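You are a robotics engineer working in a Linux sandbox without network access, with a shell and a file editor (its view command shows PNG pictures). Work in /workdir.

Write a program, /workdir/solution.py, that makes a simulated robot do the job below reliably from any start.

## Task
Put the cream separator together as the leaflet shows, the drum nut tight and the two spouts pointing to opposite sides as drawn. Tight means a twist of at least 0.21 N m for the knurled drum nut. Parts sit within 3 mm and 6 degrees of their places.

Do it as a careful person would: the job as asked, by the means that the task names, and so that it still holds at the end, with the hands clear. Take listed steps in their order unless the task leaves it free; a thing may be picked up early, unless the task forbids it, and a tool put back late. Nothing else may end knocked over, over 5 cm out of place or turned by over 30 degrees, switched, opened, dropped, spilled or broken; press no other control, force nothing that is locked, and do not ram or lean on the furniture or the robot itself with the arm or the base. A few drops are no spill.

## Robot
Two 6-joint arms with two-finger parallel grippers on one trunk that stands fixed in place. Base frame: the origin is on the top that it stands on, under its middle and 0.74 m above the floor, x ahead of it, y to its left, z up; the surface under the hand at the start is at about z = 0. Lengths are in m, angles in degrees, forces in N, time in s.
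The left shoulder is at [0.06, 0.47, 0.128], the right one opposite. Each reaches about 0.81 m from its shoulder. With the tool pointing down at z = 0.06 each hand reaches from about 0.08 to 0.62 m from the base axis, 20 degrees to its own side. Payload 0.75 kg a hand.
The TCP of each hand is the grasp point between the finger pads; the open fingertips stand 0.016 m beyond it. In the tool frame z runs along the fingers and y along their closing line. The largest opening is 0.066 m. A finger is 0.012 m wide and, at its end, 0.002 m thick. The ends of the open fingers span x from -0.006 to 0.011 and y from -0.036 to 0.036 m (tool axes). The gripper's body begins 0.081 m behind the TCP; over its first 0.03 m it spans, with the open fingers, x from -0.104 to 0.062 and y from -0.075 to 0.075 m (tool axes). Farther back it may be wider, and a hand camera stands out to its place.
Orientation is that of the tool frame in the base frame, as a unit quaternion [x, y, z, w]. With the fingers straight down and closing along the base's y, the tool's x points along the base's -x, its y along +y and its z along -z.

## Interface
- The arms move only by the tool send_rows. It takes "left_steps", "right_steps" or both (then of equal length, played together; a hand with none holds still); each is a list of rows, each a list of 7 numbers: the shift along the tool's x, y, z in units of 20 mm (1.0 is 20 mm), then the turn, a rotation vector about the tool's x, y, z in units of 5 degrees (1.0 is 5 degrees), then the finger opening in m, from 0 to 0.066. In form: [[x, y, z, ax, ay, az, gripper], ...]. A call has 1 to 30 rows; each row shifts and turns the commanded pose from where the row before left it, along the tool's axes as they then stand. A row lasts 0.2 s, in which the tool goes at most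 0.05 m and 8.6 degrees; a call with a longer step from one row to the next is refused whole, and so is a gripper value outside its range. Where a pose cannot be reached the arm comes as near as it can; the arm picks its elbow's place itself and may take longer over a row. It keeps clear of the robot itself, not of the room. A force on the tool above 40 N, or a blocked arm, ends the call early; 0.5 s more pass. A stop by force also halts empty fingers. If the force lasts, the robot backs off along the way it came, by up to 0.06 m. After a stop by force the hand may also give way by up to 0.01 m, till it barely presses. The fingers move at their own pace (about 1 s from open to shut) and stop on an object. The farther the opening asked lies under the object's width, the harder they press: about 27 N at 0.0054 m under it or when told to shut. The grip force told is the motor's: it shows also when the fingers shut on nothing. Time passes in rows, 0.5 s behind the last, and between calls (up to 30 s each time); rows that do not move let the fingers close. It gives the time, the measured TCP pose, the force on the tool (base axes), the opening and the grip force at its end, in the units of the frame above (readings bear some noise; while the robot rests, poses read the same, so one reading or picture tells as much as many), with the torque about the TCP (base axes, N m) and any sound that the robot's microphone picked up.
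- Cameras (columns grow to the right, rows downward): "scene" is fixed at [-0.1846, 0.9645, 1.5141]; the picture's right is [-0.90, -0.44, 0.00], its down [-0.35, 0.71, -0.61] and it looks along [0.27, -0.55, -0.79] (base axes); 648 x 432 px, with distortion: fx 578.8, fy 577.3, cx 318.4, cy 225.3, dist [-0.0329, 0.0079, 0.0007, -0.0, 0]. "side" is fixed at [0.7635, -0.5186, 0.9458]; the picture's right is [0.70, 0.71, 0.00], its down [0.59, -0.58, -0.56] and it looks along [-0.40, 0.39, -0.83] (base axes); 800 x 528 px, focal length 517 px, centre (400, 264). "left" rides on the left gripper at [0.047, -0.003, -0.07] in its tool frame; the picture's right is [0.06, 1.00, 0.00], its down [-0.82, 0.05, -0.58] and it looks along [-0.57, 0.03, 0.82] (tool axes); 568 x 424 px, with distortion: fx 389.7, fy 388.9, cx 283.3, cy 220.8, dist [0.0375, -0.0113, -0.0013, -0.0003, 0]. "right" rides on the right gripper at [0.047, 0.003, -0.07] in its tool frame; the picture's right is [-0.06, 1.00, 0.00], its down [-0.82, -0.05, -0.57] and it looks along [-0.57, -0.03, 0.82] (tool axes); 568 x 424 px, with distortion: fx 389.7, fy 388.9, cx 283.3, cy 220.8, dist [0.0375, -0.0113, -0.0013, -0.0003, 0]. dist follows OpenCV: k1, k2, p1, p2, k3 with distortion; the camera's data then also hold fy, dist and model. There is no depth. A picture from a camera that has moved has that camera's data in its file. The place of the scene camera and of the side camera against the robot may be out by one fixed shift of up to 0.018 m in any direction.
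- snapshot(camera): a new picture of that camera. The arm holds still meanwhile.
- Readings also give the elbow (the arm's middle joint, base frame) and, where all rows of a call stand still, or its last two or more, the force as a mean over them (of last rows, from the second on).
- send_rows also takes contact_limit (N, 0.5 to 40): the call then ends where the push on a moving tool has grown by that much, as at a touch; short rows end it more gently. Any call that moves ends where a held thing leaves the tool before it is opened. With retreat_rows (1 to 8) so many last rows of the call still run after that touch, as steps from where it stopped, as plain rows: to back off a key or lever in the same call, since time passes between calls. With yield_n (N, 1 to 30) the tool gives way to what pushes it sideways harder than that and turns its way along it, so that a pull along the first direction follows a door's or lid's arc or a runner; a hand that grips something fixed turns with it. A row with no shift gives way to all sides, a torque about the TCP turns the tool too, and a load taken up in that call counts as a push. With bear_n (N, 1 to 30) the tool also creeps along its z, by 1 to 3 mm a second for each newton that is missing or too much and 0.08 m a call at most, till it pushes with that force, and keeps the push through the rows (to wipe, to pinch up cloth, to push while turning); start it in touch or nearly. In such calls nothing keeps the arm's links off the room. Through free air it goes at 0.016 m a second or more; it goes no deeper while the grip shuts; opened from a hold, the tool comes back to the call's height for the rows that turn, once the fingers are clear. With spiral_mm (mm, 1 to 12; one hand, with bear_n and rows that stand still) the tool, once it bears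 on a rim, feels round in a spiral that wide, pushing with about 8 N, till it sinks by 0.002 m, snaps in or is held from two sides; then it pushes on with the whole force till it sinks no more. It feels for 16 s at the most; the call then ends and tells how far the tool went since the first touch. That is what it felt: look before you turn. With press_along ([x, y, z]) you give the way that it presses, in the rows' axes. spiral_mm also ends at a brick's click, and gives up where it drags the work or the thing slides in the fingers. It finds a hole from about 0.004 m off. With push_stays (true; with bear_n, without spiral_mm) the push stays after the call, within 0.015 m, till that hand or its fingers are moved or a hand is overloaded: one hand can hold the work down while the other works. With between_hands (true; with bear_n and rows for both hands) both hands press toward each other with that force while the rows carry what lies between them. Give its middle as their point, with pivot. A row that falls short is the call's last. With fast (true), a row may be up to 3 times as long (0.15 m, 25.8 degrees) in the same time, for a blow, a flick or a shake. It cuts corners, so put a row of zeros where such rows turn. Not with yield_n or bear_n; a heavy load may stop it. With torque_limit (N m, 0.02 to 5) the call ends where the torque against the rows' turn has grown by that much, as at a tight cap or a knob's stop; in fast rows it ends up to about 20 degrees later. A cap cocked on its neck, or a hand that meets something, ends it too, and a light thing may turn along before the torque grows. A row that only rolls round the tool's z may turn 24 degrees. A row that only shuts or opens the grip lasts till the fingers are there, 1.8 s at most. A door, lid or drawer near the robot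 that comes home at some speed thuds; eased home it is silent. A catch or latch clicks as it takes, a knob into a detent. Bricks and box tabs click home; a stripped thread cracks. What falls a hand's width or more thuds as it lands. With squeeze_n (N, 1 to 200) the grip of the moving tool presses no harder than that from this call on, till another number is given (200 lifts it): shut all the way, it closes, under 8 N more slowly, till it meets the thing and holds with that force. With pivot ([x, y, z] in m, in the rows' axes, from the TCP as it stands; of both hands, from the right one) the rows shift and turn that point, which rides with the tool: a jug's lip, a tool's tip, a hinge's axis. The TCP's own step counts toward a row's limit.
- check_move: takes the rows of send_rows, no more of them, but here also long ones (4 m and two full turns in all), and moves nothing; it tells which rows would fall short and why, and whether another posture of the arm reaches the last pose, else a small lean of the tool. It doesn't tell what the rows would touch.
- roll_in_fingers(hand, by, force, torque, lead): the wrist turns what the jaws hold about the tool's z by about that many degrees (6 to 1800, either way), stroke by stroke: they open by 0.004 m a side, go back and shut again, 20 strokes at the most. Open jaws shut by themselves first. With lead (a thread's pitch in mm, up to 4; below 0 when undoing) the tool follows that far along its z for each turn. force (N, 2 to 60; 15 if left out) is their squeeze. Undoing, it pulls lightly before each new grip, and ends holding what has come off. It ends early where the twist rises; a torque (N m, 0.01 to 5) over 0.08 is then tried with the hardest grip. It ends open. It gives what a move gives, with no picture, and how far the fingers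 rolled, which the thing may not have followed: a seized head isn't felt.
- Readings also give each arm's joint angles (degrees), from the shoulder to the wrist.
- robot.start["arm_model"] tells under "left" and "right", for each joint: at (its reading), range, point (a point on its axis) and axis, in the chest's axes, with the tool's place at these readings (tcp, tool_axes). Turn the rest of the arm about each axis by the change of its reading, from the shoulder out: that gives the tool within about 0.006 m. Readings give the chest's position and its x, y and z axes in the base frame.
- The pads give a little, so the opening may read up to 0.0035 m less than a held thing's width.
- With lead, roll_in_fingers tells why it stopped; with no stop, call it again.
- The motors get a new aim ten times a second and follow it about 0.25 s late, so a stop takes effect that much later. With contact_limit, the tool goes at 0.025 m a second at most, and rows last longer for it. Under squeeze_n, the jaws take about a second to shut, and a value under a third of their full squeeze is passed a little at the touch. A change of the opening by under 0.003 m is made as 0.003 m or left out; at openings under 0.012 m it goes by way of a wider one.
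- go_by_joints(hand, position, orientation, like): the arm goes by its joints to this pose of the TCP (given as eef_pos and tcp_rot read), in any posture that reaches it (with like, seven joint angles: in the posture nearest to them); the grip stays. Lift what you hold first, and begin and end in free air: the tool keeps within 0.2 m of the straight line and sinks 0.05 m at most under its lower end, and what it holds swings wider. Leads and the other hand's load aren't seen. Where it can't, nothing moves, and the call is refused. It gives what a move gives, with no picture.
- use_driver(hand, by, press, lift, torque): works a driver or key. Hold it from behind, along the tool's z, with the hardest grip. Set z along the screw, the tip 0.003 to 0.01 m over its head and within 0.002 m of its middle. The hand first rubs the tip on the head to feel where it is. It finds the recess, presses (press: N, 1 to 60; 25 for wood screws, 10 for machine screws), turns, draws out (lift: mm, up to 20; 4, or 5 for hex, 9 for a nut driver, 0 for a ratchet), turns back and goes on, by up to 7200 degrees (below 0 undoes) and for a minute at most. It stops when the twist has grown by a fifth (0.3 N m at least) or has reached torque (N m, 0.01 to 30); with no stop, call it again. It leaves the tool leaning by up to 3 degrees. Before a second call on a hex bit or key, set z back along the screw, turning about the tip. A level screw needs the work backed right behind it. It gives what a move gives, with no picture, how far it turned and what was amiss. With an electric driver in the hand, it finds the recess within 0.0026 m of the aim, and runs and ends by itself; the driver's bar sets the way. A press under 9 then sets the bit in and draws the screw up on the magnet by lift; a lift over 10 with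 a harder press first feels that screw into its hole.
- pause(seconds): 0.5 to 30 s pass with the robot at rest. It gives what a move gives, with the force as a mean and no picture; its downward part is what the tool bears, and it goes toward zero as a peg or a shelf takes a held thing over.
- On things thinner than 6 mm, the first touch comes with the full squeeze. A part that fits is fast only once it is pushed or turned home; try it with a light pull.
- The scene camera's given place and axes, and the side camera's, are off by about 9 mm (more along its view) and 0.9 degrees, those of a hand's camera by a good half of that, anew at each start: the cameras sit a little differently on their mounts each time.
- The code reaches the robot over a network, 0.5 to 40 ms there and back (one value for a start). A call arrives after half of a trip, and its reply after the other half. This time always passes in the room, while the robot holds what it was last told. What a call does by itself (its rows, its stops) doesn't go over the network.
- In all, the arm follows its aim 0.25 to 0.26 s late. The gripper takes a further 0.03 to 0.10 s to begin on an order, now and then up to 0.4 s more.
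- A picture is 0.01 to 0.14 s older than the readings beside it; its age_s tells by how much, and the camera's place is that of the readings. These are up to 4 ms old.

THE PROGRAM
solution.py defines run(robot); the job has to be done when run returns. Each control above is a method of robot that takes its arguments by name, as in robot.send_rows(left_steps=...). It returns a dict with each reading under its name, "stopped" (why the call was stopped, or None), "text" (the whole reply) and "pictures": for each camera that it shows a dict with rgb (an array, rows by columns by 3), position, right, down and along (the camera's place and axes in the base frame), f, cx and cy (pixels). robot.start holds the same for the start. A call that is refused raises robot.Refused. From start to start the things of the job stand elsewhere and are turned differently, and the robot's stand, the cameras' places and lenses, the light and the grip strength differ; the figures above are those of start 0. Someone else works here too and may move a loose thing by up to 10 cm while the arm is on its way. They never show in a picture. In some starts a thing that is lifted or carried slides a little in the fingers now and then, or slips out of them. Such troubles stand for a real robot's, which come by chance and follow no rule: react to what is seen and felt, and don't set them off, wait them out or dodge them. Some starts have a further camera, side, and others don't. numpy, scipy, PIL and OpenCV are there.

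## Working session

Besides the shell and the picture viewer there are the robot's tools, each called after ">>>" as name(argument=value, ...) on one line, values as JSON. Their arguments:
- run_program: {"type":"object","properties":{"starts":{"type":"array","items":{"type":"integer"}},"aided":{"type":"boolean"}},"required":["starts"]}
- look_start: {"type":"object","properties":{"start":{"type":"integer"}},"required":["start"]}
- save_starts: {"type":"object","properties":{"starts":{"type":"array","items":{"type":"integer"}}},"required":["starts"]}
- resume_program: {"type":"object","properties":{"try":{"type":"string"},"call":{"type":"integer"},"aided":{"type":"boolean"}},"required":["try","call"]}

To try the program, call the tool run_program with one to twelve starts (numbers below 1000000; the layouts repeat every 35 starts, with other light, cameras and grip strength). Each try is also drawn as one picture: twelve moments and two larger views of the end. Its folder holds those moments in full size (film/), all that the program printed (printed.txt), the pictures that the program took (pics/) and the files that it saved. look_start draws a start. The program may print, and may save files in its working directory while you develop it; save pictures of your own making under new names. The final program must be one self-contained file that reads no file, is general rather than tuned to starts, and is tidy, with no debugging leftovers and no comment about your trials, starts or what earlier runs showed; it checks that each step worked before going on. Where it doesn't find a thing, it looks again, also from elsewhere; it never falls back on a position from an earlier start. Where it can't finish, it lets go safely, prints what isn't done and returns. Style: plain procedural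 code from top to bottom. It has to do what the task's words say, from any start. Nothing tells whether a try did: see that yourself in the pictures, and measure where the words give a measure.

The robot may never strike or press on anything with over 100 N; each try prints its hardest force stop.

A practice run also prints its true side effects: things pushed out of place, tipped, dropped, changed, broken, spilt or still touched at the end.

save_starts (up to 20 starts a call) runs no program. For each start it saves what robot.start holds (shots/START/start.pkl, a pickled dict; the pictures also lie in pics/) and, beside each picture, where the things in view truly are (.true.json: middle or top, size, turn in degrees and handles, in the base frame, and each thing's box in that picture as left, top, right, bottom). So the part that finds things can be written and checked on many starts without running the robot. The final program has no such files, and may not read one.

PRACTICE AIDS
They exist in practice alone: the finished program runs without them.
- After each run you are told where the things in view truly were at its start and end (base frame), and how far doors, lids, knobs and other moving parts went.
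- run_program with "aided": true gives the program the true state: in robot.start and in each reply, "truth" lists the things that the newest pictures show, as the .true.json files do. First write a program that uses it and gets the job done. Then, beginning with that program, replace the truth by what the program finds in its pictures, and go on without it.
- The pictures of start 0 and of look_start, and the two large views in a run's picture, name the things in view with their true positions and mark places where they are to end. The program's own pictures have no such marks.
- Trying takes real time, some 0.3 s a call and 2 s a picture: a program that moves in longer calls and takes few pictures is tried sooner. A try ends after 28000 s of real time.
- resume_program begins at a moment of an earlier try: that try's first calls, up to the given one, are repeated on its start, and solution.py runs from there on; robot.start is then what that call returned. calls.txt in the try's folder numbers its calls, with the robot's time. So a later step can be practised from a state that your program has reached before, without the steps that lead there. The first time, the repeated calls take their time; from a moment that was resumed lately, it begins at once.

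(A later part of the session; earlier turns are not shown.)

View /workdir/dev/v/a.png

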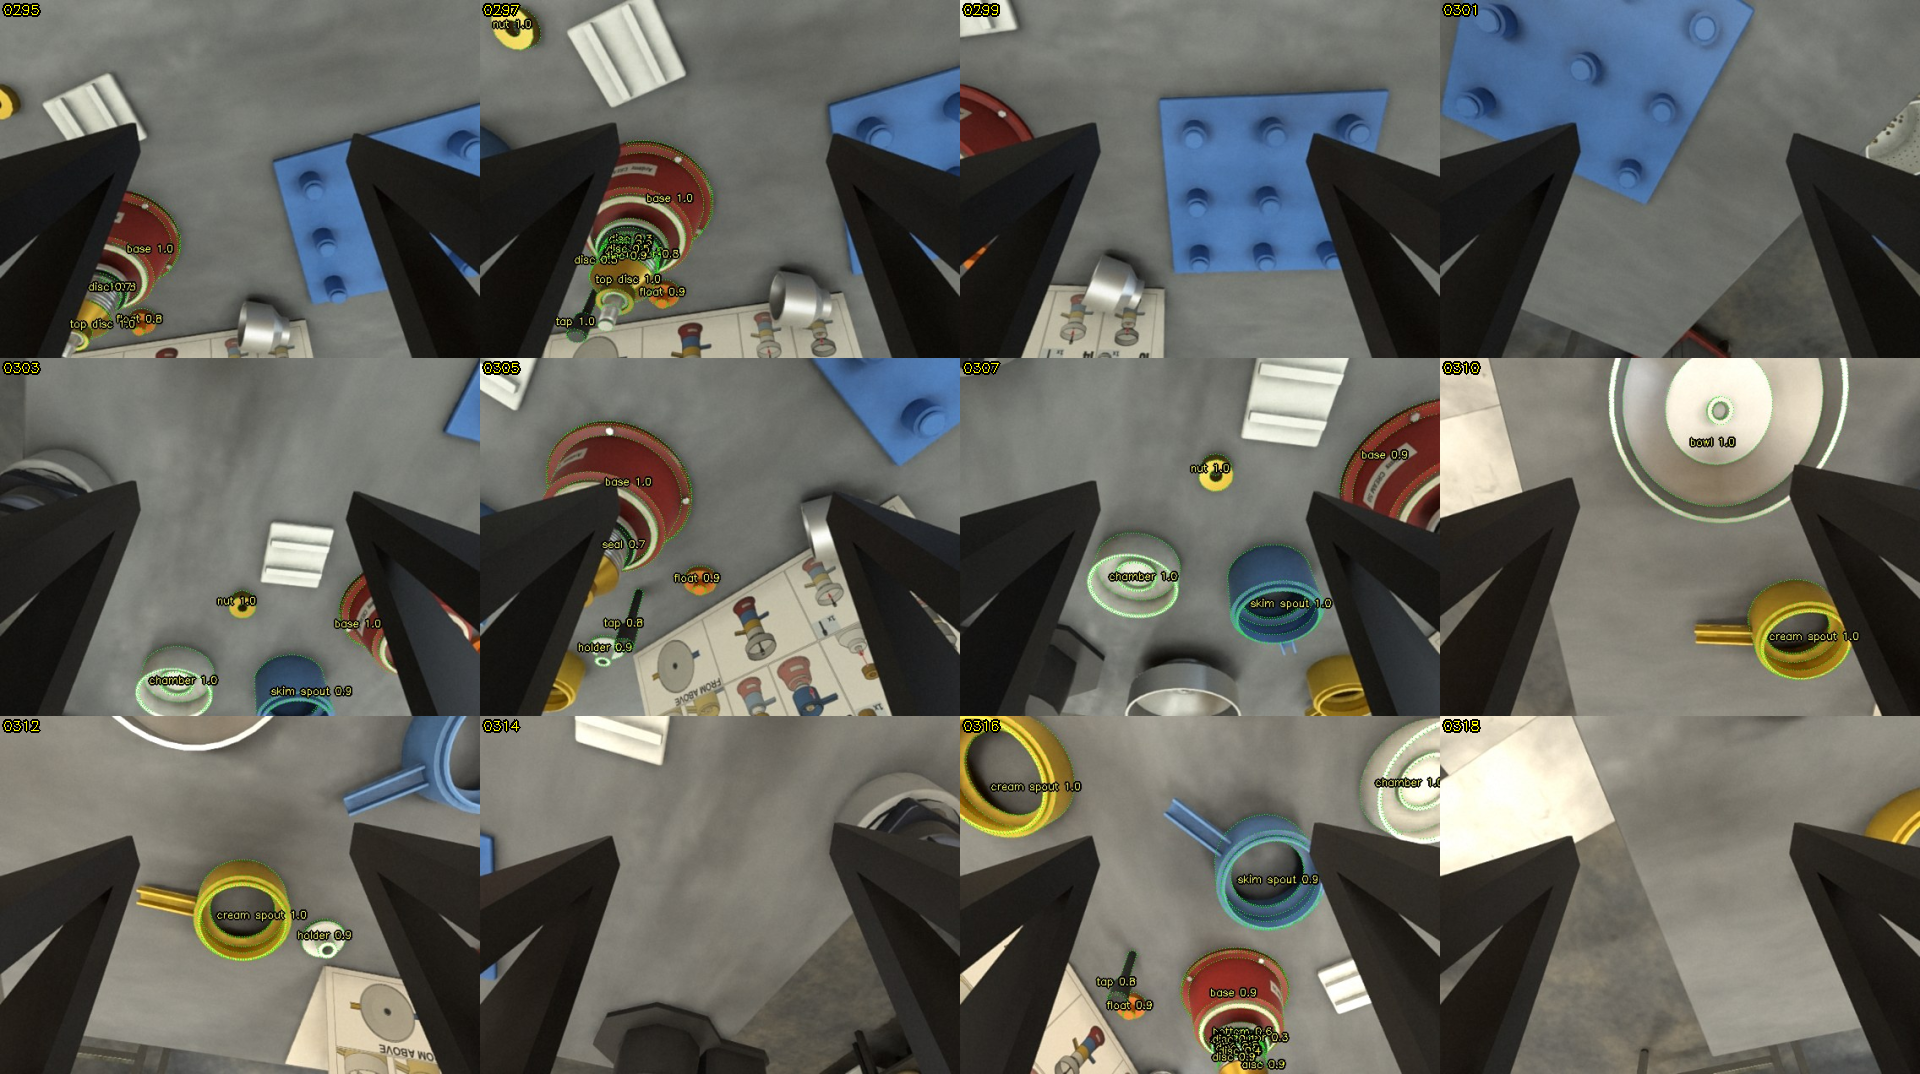

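```bash
cd /workdir && wc -l src/*.py && cat src/60_finding.py
```

```text
   182 src/10_head.py
    83 src/20_shapes.py
   248 src/30_vision.py
    92 src/35_room.py
   236 src/40_motion.py
   140 src/50_model.py
   307 src/60_finding.py
   250 src/65_looking.py
   762 src/70_handling.py
    59 src/90_main.py
  2359 total


# ---------------------------------------------------------------------------------------------
# Finding things

TABLE = np.array([[-40.0, -680.0], [760.0, 600.0]])           # where a thing can be reached at all
MIDDLE = np.array([370.0, -30.0, 0.0])                        # where both hands reach well
LOOSE_FIT = spread(8.0, 4 * DEG)


def make_thing(name, pose, state="standing"):
    return Record(name=name, shape=SHAPES[name], pose=pose, state=state, hits=0.0, misses=0, turned=False, tried=[])


def convincing(view, form, fit, quality=0.55):
    return fit is not None and fit.quality > quality and colour_share(view, form, fit) > 0.55


def all_round(fit):
    """Whether edges of all directions bear a fit out, and not only one or two long lines."""
    groups = (np.arctan2(*fit.normals.T) % np.pi * 3.99 / np.pi).astype(int)
    return ((np.bincount(groups, fit.matched, 4) + 1) / (np.bincount(groups, minlength=4) + 2)).min() > 0.3


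def merit(fit):
    """Ranks fits that differ in how much of a shape they cover."""
    return fit.quality * np.sqrt(fit.share) * len(fit.pixels) ** 0.15


def upright(pose, form):
    return frame([pose[0, 3], pose[1, 3], form.rest])


def locate(view, form, pose, reach, others=()):
    """Fits a shape that is within reach of this pose. A fit from the pose itself is preferred."""
    widths = (2.5, 2, 1.5, 1.5, 1, 1)
    direct = fit_pose(view, form, pose, others, LOOSE_FIT, widths)
    if direct and direct.quality > 0.85:
        return direct
    tilts = grid(*[span(min(reach / 6, 6), 3) * DEG] * 2, [0])
    while True:
        shifts = sight_shifts(view, pose, reach, reach)
        pose = ranked_poses(view, form, [moved(pose, spin=tilt) for tilt in tilts], shifts, others)[0]
        if reach < 12:
            break
        reach /= 3
    found = fit_pose(view, form, pose, others, LOOSE_FIT, widths)
    return found if not direct or (found and found.quality > direct.quality + 0.03) else direct


def best_fit(view, form, fit, poses, shifts, others=()):
    """The best of a given fit and of those that begin at these poses and shifts."""
    rivals = [fit_pose(view, form, pose, others, LOOSE_FIT, (4, 4, 3, 2, 1.5, 1.5, 1, 1))
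              for pose in ranked_poses(view, form, poses, shifts, others)[:8]]
    return max(filter(None, [fit, *rivals]), default=None,
               key=lambda rival: (rival.quality - (0.27 if rival is fit else 0.3)) * len(rival.pixels))


def red_place(view):
    """Where a view shows a large red patch in the middle of the table, if it does."""
    red = cv2.morphologyEx((colour_maps(view)["red"] & (view.covered == 0)).astype(np.uint8),
                           cv2.MORPH_CLOSE, np.ones((15, 15)))
    _, _, stats, centres = cv2.connectedComponentsWithStats(red)
    places = pixels_on_level(view, centres[1:], SHAPES["base"].height / 2)
    areas = stats[1:, 4] * (length(places - view.pose[:3, 3]) / view.focal[0]) ** 2
    areas[length(places - MIDDLE) > 230] = 0
    return places[areas.argmax()] * [1, 1, 0] if areas.max(initial=0) > 2500 else None


def sight_base(view, place):
    """Fits the base near this place in a view, which need not be calibrated yet."""
    fit = locate(view, SHAPES["base"], frame(place), 40)
    return fit if convincing(view, SHAPES["base"], fit) and fit.share > 0.7 else None


def sight_known(w, view, target=None):
    """Measures the things that the view should show, and counts for each whether it does."""
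    for thing in present(w):
        if (thing.state in ("held", "loose") or length(thing.pose[:3, 3] - view.pose[:3, 3]) > 560
                or sighting_of(view, thing)):
            continue
        others = present(w, thing)
        share = visible_edges(view, thing.shape, thing.pose, others)[2]
        if share < (0.1 if thing is target else 0.25 if thing.state == "seated" else 0.45):
            continue
        reach = doubt(w, view, thing)
        fit = locate(view, thing.shape, thing.pose, reach, others)
        if (convincing(view, thing.shape, fit, 0.45 if thing is target else 0.55)
                and length((fit.pose - thing.pose)[:2, 3]) < 4 + 2 * reach):
            add_sighting(view, thing, fit)
            thing.hits, thing.misses = thing.hits + fit.quality * fit.share, 0
        elif share > 0.8:
            thing.misses += 1


def sighting_of(view, thing):
    return next((sighting for sighting in view.sightings if sighting.thing is thing), None)


def candidates(view, form, free, stances):
    """The poses at which a shape lies best on the view's edges, the best first. Each is one of
    these stances, shifted over the table."""
    middles, eye, found = [carry(stance, Z * form.height / 2) for stance in stances], view.pose[:3, 3], []
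    level, wanted = np.mean(middles, 0)[2], free & (direction_maps(view).max(0) > 70)
    for pixel in grid(np.arange(36, view.size[0] + 26, 71), np.arange(36, view.size[1] + 26, 71)):
        centre = pixels_on_level(view, pixel[None], level)[0]
        far = length(centre - eye)
        margin = 36 + form.radius * view.focal[0] / far * 0.7
        (left, top), (right, bottom) = np.maximum(pixel - margin, 0).astype(int), (pixel + margin).astype(int)
        if far > 600 or wanted[top:bottom, left:right].sum() < 25:
            continue
        shifts = pixels_on_level(view, pixel + grid(span(36, 2), span(36, 2)), level) - centre
        for stance, middle in zip(stances, middles):
            pose = moved(stance, (centre - middle) * [1, 1, 0])
            points, tangents = outline(form, local(pose, eye), 5 * far / view.focal[0])
            if len(points) < 10:
                continue
            pick = np.linspace(0, len(points) - 1, 70).astype(int)
            points, tangents = carry(pose, points[pick]), tangents[pick] @ pose[:3, :3].T
            normals = unit(project(view, points + 0.1 * tangents) - project(view, points))[:, ::-1] * [1, -1]
            scores = edge_scores(view, points, normals, shifts, 4)
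            for _ in range(2):
                best = scores.argmax()
                found.append((scores[best], moved(pose, shifts[best])))
                scores[length(shifts - shifts[best]) < form.radius] = 0
    return [pose for score, pose in sorted(found, key=lambda entry: -entry[0])
            if score > 0.15 and (pose[:2, 3] > TABLE[0]).all() and (pose[:2, 3] < TABLE[1]).all()]


def apart(form, poses, count, each=1):
    """The first so many of these poses, with no more than some of them, all leaning differently,
    at any one place."""
    kept, places, axes = [], np.zeros((0, 3)), np.zeros((0, 3))
    for pose in poses:
        place = carry(pose, Z * form.height / 2)
        there = length(places - place) < form.radius
        if there.sum() < each and (axes[there] @ pose[:3, 2] < np.cos(12 * DEG)).all():
            kept, places, axes = kept + [pose], np.vstack([places, place]), np.vstack([axes, pose[:3, 2]])
        if len(kept) == count:
            break
    return kept


def unexplained(view, colour):
    """Which pixels have this colour and show neither a finger nor a thing that the view measured."""
    free = (view.covered == 0).astype(np.uint8)
    for sighting in view.sightings:
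        points = visible_edges(view, sighting.thing.shape, sighting.thing.pose)[0]
        if len(points) and colour in ("white", "black", sighting.thing.shape.colour):
            hull = cv2.convexHull(project(view, points).astype(np.int32))
            cv2.polylines(cv2.fillConvexPoly(free, hull, 0), [hull], True, 0, 9)
    return (free > 0) & colour_maps(view)[colour]


def overlap(first, second):
    apart = length(first.pose[:2, 3] - second.pose[:2, 3])
    return apart < 0.8 * (first.shape.radius + second.shape.radius)


def sight_new(w, view, names):
    """Looks for things of these kinds in a calibrated view and adds them to the known ones."""
    known, found = present(w), []
    for name in names:
        form = SHAPES[name]
        poses = candidates(view, form, unexplained(view, form.colour), [frame(Z * form.rest)])
        for pose in apart(form, poses, 12 if name == "disc" else 3):
            thing = make_thing(name, pose)
            if any(overlap(thing, s.thing) and s.thing.hits > 1.5 for s in view.sightings):
                continue
            others = [other for other in known if not overlap(thing, other)]
            fit = locate(view, form, thing.pose, 5, others)
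            if (convincing(view, form, fit, 0.6) and fit.share > 0.55 and lean_of(fit.pose) < 7 * DEG
                    and abs(fit.pose[2, 3] - form.rest) < 12):
                thing.pose, thing.hits = upright(fit.pose, form), fit.quality * fit.share
                found.append((merit(fit), thing, fit))
    for _, thing, fit in sorted(found, key=lambda entry: -entry[0]):
        rivals = [other for other in present(w) if other.state != "held" and overlap(thing, other)]
        if all(other.misses and (other.hits < 1.5 or other.name == thing.name) for other in rivals):
            for other in rivals:
                other.state = "gone"
            w.things.append(thing)
            add_sighting(view, thing, fit)


def lowest(form, pose):
    """The height of a shape's lowest point."""
    return pose[2, 3] + (form.profile @ [-np.sin(lean_of(pose)), pose[2, 2]]).min()


def grounded(view, form, pose):
    """A fitted pose, brought nearer along the line of sight if it lies below the table."""
    sunk, ray = min(lowest(form, pose), 0), pose[:3, 3] - view.pose[:3, 3]
    return moved(pose, ray * sunk / (view.pose[2, 3] - sunk))


def foreign(w, view, name):
    """Which pixels have a part's colour, and show no leaflet, channel or edge of a known thing.
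    Edges that hardly fit a part of the same kind are left, as another may lie on that."""
    known = np.zeros(view.covered.shape, np.uint8)
    for thing in present(w) + [w.leaflet]:
        fit = thing is not w.leaflet and fit_pose(view, thing.shape, thing.pose, present(w, thing))
        if fit and (thing.name != name or fit.quality > 0.72):
            known[tuple(np.clip(fit.pixels + 0.5, 0, view.size - 1).astype(int).T[::-1])] = 1
        if thing.shape.box is not None:
            points = carry(thing.pose, box_points(thing.shape.box))
            points = points[(points[:, 2] > 8) & (local(view.pose, points)[:, 2] > 10)]
            if len(points):
                cv2.fillConvexPoly(known, cv2.convexHull(project(view, points).astype(np.int32)), 1)
    tinted = colour_maps(view)[SHAPES[name].colour].astype(np.uint8)
    return (cv2.dilate(tinted, np.ones((7, 7))) > cv2.dilate(known, np.ones((5, 5)))) & (view.covered == 0)


def shrunk(view, free, scale):
    """A smaller copy of a view, in which only edges on the free pixels count."""
    size = (view.size * scale).astype(int)
    rgb, shown = (cv2.resize(image, size, interpolation=cv2.INTER_AREA) for image in (view.rgb, free.astype(np.uint8)))
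    return Record(rgb=rgb, covered=1 - shown, directions=None, pose=view.pose, size=size,
                  focal=view.focal * size / view.size, centre=(view.centre + 0.5) * size / view.size - 0.5,
                  lens=view.lens)


def stances_of(name, step):
    """The ways in which a part may lie on something, so many degrees apart. A tall part does not
    stay on its head, and a ring looks the same from both sides."""
    form = SHAPES[name]
    most = 91 if name in ("seal", "nut") else 116 if form.height > 2.1 * form.radius else 181
    poses = [frame(rotation=turn(lean * np.array([np.cos(way), np.sin(way), 0])))
             for lean in np.arange(0, most, step) * DEG
             for way in np.linspace(0, 2 * np.pi, int(360 / step * np.sin(lean)) + 1, endpoint=False)]
    return [raised(pose, 6 - lowest(form, pose)) for pose in poses]


def fallen_fits(w, view, name, near=None):
    """The fits of a part in any posture to what no known thing explains in a view, the best first.
    Near a given place the search is finer."""
    form, free, fits = SHAPES[name], foreign(w, view, name), []
    size = np.hypot(form.radius, form.height / 2)
    if near is None:
        stances, scale = stances_of(name, 10), 0.07 * view.pose[2, 3] / size
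    else:
        far, pixels = length(near - view.pose[:3, 3]), grid(*map(np.arange, view.size))
        free &= length(pixels - project(view, near)).reshape(view.size).T < (size + 25) * view.focal[0] / far
        stances, scale = stances_of(name, 7.5), 0.085 * far / size
    small = shrunk(view, free, min(scale, 1))
    for pose in apart(form, candidates(small, form, small.covered == 0, stances), 24, 6 if near is None else 16):
        middle = carry(pose, Z * form.height / 2)
        leans = [turned_about(pose, middle, pose[:3, :3] @ lean) for lean in grid(*[span(6, 3) * DEG] * 2, [0])]
        fit = best_fit(view, form, None, leans, sight_shifts(view, pose, 0.12 * size + 2, 20), present(w))
        fit = fit and locate(view, form, fit.pose, 4, present(w))
        if convincing(view, form, fit) and all_round(fit) and fit.share > 0.45 and -22 < lowest(form, fit.pose) < 50:
            fit.pose = grounded(view, form, fit.pose)
            fits.append(fit)
    return sorted(fits, key=lambda fit: -merit(fit))


def mark_scores(w, views, name, poses):
    """How well a thing's marks lie on edges of these views at each of these poses."""
    edges = np.array(MARKS[name], float)
    counts = np.clip(length(edges[:, 1] - edges[:, 0]) / 6, 1, 14).astype(int)
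    points = np.vstack([start + (end - start) * ((np.arange(count) + 0.5) / count)[:, None]
                        for (start, end), count in zip(edges, counts)])
    tangents = np.repeat(unit(edges[:, 1] - edges[:, 0]), counts, axis=0)
    poses = np.array(poses)
    points = np.einsum("pij,nj->pni", poses[:, :3, :3], points) + poses[:, None, :3, 3]
    tangents = np.einsum("pij,nj->pni", poses[:, :3, :3], tangents)
    total, count = np.zeros(len(poses)), np.zeros(len(poses))
    for view in views:
        pixels = project(view, points)
        shown = in_sight(view, pixels) & (local(view.pose, points)[..., 2] > 10)
        if len(poses) < 1000:
            shown[shown] = unhidden(points[shown], view.pose[:3, 3], present(w))
        along = project(view, points[shown] + 0.1 * tangents[shown]) - pixels[shown]
        layers = np.round(np.arctan2(-along[:, 0], along[:, 1]) * 12 / np.pi).astype(int) % 12
        column, row = (pixels[shown] + 0.5).astype(int).T
        scores = np.zeros(shown.shape)
        scores[shown] = direction_maps(view)[layers, row, column] / 255
        if SHAPES[name].colour in ("blue", "yellow"):
            tinted = cv2.dilate(colour_maps(view)[SHAPES[name].colour].astype(np.uint8), np.ones((5, 5)))
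            scores[shown] *= tinted[row, column]
        total, count = total + scores.sum(1), count + shown.sum(1)
    return total / (count + 0.7 * points.shape[1])


def find_yaw(w, thing, views):
    """Turns a thing about its axis to where its marks are seen. Tells whether they are, clearly."""
    yaws = span(45 if thing.name in ("base", "bottom") else 180, 1) * DEG
    scores = mark_scores(w, views, thing.name, [thing.pose @ frame(rotation=turn(yaw * Z)) for yaw in yaws])
    best = yaws[scores.argmax()]
    near = np.abs(wrap(yaws - best)) < 3.5 * DEG
    if scores.max() < max(0.1, 2 * np.median(scores)):
        return False
    yaw = best + np.average(wrap(yaws - best)[near], weights=scores[near] ** 3)
    thing.pose[:3, :3], thing.turned = thing.pose[:3, :3] @ turn(yaw * Z), True
    return True


def find_leaflet(w, views):
    """Finds the leaflet's stand from its foot and side edges."""
    def best(places, count):
        poses = [frame([x, y, 0], turn(yaw * DEG * Z)) for x, y, yaw in places]
        return places[np.argsort(-mark_scores(w, views, "leaflet", poses))[:count]]

    views = [view for view in views if view.pose[0, 2] > 0]
    lines = best(grid(np.arange(480, 760, 2), [0], span(24, 1)), 12)
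    places = np.vstack([line + grid([0], span(200, 2), [0]) @ turn(line[2] * DEG * Z).T for line in lines])
    x, y, yaw = best(places, 1)[0]
    return make_thing("leaflet", frame([x, y, 0], turn(yaw * DEG * Z) @ LEAFLET_LEAN))
```

```bash
cd /workdir && cat src/65_looking.py
```

```text
# ---------------------------------------------------------------------------------------------
# Looking around

CAMERA = np.array([47.0, 0.0, -70.0])                         # in the tool's frame
SIGHT = unit(np.array([-0.42, 0.0, 0.9]))                     # from the camera past the fingertips
CELLS = np.array([cell for cell in grid(np.arange(0, 750, 30), np.arange(-660, 601, 30), [25])
                  if 130 < min(length((cell - shoulder)[:2]) for shoulder in SHOULDER.values()) < 700])


def snapshot(w, arm):
    picture = w.robot.snapshot(camera=arm.hand)["pictures"][arm.hand]
    if arm.mount_quality < 0.93 and arm.width > WIDE - 1:
        find_mount(arm, picture)
    for view in w.views:
        view.light = view.directions = view.colours = None
    w.views.append(hand_view(arm, picture))
    return w.views[-1]


def forget_pictures(w):
    for view in w.views:
        view.rgb = view.light = view.directions = view.colours = view.covered = None


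def missing(w):
    """The kinds of things of which not all are known for sure."""
    names = [step.name for step in STEPS] + ["holder"]
    sure = [thing.name for thing in present(w)
            if thing.state != "standing" or (thing.hits > 1.2 and thing.misses < 2)]
    return [name for name in dict.fromkeys(names) if sure.count(name) < names.count(name)]


def forget(w, thing):
    """Notes that a thing has left its place. What it was laid out on stays behind."""
    if thing.state != "standing" or thing.hits > 1.2:
        w.last_seen[thing.name] = thing.pose[:3, 3] * [1, 1, 0]
        if thing.state == "standing" and thing.shape.rest:
            stand = "seal stand" if thing.name == "seal" else "peg"
            w.fixtures.append(make_thing(stand, frame(w.last_seen[thing.name])))
    thing.state = "gone"


def weed(w):
    """Drops the things that were seen by mistake, or twice, or have turned up elsewhere."""
    standing = [thing for thing in present(w, w.base) if thing.state == "standing"]
    for thing in sorted(standing, key=lambda thing: thing.hits):
        kin = [other for other in present(w, thing) if other.name == thing.name]
        surplus = sum(other.hits > 1.2 and not other.misses for other in kin) >= max(
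            sum(step.name == thing.name for step in STEPS), 1)
        if (thing.misses > 1.1 * thing.hits or (surplus and (thing.misses or thing.hits < 1.2))
                or any(other.state == "standing" and overlap(thing, other) for other in kin)):
            forget(w, thing)


def study(w, view, target=None):
    """Measures all that a view shows, looks in it for what is missing, and calibrates the arm.
    Once the survey is over, a missing part is no longer expected on a stand."""
    sight_known(w, view, target)
    calibrate(w)
    weed(w)
    names = [name for name in missing(w) if not (w.leaflet and SHAPES[name].rest)]
    if names:
        sight_new(w, view, names)
        calibrate(w)
    return view


def looking_at(target, axes, distance):
    return frame(target - axes @ (CAMERA + distance * SIGHT), axes)


def bearing_of(arm, place):
    offset = place - SHOULDER[arm.hand]
    return np.arctan2(offset[1], offset[0])


def view_from(w, arm, pose):
    """The view that the open hand would have at this pose; None if it cannot get there."""
    q = joints_for(arm, pose)
    if q is None or joint_room(arm, q) < 3 * DEG or room(w, arm, [q], hand_points(WIDE))[0] < 18:
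        return None
    return Record(**vars(arm.blank), pose=pose @ arm.mount, q=q, arm=arm, tool=pose)


def look_from(w, place):
    """Takes a picture from a place that view_from gave; None if the hand does not get there."""
    try:
        take_turn(w, place.arm).opening = WIDE
        travel(w, place.arm, place.tool)
    except Mishap:
        return None
    return snapshot(w, place.arm)


def look_closely(w, arm, thing, yaw, tilt, level=0.5, back=0.0):
    """Takes a picture of a thing from close by, with the hand turned about like this if it can be.
    The camera aims at this share of the thing's height and stands so much farther back."""
    form, best = thing.shape, (np.inf, None)
    target = carry(thing.pose, Z * form.height * level)
    near = 125 + 1.2 * form.radius + 0.45 * form.height + back
    options = grid(span(180, 30) * DEG, np.arange(-12, 61, 12) * DEG, (0, 40, 100))
    costs = np.abs(options - [0, tilt, 0]) @ [1 / (30 * DEG), 1 / (16 * DEG), 1 / 40]
    for cost, (swing, lean, farther) in sorted(zip(costs, options), key=lambda entry: entry[0]):
        if cost >= best[0]:
            break
        view = view_from(w, arm, looking_at(target, pointing(yaw + swing, lean), near + farther))
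        if view:
            share = visible_edges(view, form, thing.pose, present(w, thing))[2]
            best = min(best, (cost + 12 * max(0.8 - share, 0), view.tool), key=lambda entry: entry[0])
    if best[1] is None:
        raise Mishap(f"the {thing.name} cannot be looked at")
    arm.opening = WIDE
    travel(w, arm, best[1])
    return snapshot(w, arm)


def coverage(w, view):
    """How well a view shows each cell of the table, from 0 to 0.9."""
    eye, shown = view.pose[:3, 3], local(view.pose, CELLS)[:, 2] > 0
    for offset in (22 * X, -22 * X, 22 * Y, -22 * Y):
        shown &= in_sight(view, project(view, CELLS + offset))
    shown[shown] = unhidden(CELLS[shown], eye, [thing for thing in present(w) if thing.shape.height > 50])
    return shown * np.clip((600 - length(CELLS - eye)) / 200, 0, 0.9)


def lookouts(w, arm):
    """Views of the table from all over an arm's reach."""
    inward, views = -np.sign(SHOULDER[arm.hand][1]), []
    for bearing, yaw in grid(np.arange(-45, 91, 15) * inward, (-45, 0, 45)) * DEG:
        for reach, height, tilt in ((190, 220, -22), (260, 250, -12), (350, 260, -8), (440, 240, -6),
                                    (480, 230, 2), (360, 340, 0)):
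            view = view_from(w, arm, around_shoulder(arm, bearing, reach, height, yaw, tilt * DEG))
            if view:
                view.shown = coverage(w, view)
                views.append(view)
    return views


def search(w, found, unseen, limit):
    """Looks over the table, first where most is unseen, until found is true of a view."""
    places = [view for arm in w.arms.values() for view in lookouts(w, arm)]

    def worth(place):
        way = np.abs(place.q - true_joints(place.arm)).max() / (40 * DEG)
        return place.shown @ unseen / (3 + way + 4 * (place.arm is not w.working))

    for _ in range(min(limit, len(places))):
        view = look_from(w, places.pop(int(np.argmax([worth(place) for place in places]))))
        if view and found(study(w, view)):
            return
        unseen = unseen * (1 - coverage(w, view)) if view else unseen
        for thing in present(w):
            if thing.state == "standing" and thing.hits <= 1.2 and not thing.misses:
                unseen[length((CELLS - thing.pose[:3, 3])[:, :2]).argmin()] += 4


def confirmed_pose(w, name, views, fits):
    """Of these fits to the last view, the pose that the first view bears out best, if any."""
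    form, best = SHAPES[name], (0, None)
    for fit in fits:
        if not (convincing(views[-1], form, fit, 0.55) and all_round(fit) and fit.share > 0.45
                and lowest(form, fit.pose) > -9):
            continue
        pose = grounded(views[-1], form, fit.pose)
        back = fit_pose(views[0], form, pose, present(w), spread(2.0, 2 * DEG))
        known = any(length((other.pose - pose)[:3, 3]) < 6 and other.pose[:3, 2] @ pose[:3, 2] > 0.98
                    for other in present(w))
        if convincing(views[0], form, back, 0.5) and length((back.pose - pose)[:3, 3]) < 6 and not known:
            best = max(best, (merit(fit) + merit(back) + 0.05 * pose[2, 2], pose), key=lambda entry: entry[0])
    return best[1]


def sight_fallen(w, view, name):
    """Looks in a view for a part that lies anyhow, and makes sure of it from close by and from another side."""
    form, fits = SHAPES[name], fallen_fits(w, view, name)
    for pose in apart(form, [fit.pose for fit in fits if merit(fit) > 1.15], 2):
        thing, middle = make_thing(name, pose, "loose"), carry(pose, Z * form.height / 2)
        yaw = np.arctan2(*(middle - view.pose[:3, 3])[1::-1])
        yaw += 50 * DEG * np.sign(wrap(bearing_of(view.arm, middle) - yaw))
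        try:
            close = study(w, look_closely(w, view.arm, thing, yaw, 24 * DEG, back=20))
        except Mishap:
            continue
        if name not in missing(w):
            return
        rivals = [locate(close, form, fit.pose, 11, present(w)) for fit in fits
                  if length((fit.pose - pose)[:3, 3]) < 2 * form.radius]
        thing.pose = confirmed_pose(w, name, (view, close), rivals + fallen_fits(w, close, name, middle))
        if thing.pose is not None:
            return w.things.append(thing)


def find_again(w, name, limit):
    """Searches for a part that has fallen or was moved, first around where it was last."""
    def found(view):
        if name in missing(w):
            sight_fallen(w, view, name)
        return name not in missing(w)

    way = length((CELLS - w.last_seen.get(name, MIDDLE))[:, :2])
    search(w, found, 0.02 + np.exp(-(way / 110) ** 2), limit)


def find_base(w, arm, guess):
    """Looks at the base from three sides, which gives the arm its first calibration. Until then
    the hand aims by where its own pictures show red."""
    seen, options = [], grid(span(48, 12), (6, 14, 22, 30)) * DEG
    for attempt in range(16):
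        if guess is None:
            guess = MIDDLE + [-40 * (attempt // 6), 120 * np.sin(2 * attempt), 0]
        side = np.array([(0, 22), (48, 6), (-48, 6)][(attempt + len(seen)) // 2 % 3]) * DEG
        poses = [looking_at(guess + 40 * Z, pointing(bearing_of(arm, guess) + swing, tilt), 255)
                 for swing, tilt in options[np.argsort(length(options - side))]]
        place = next(filter(None, (view_from(w, arm, pose) for pose in poses)), None)
        view = place and look_from(w, place)
        guess = view and red_place(view)
        fit = guess is not None and sight_base(view, guess)
        if fit:
            if w.base is None:
                w.base = make_thing("base", upright(fit.pose, SHAPES["base"]), "seated")
                w.things.append(w.base)
            add_sighting(view, w.base, fit)
            calibrate(w, 3)
            seen, guess = seen + [view], w.base.pose[:3, 3]
        if len(seen) == 3:
            break
    if len(seen) < 2:
        raise Mishap(f"the {arm.hand} hand does not find the base")
    for view in seen:
        study(w, view)


def survey(w):
    """Calibrates both arms and finds the base, the leaflet and the parts."""
    for arm in w.arms.values():
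        travel(w, arm, around_shoulder(arm, arm.read[0], 260, 260))
        park(w, arm)
    guess = red_place(make_view(w.robot.snapshot(camera="scene")["pictures"]["scene"]))
    for arm in w.arms.values():
        find_base(w, arm, w.base.pose[:3, 3] if w.base else guess)
    unseen = np.prod([1 - coverage(w, view) for view in w.views], axis=0)
    search(w, lambda view: not set(missing(w)) - {"holder"}, unseen, 24)
    for thing in present(w):
        if thing.name in MARKS and thing.name != "bottom":
            find_yaw(w, thing, [view for view in w.views if sighting_of(view, thing)])
    w.leaflet, w.floor = find_leaflet(w, w.views), 0.0
    w.fixtures.append(w.leaflet)
    forget_pictures(w)
```

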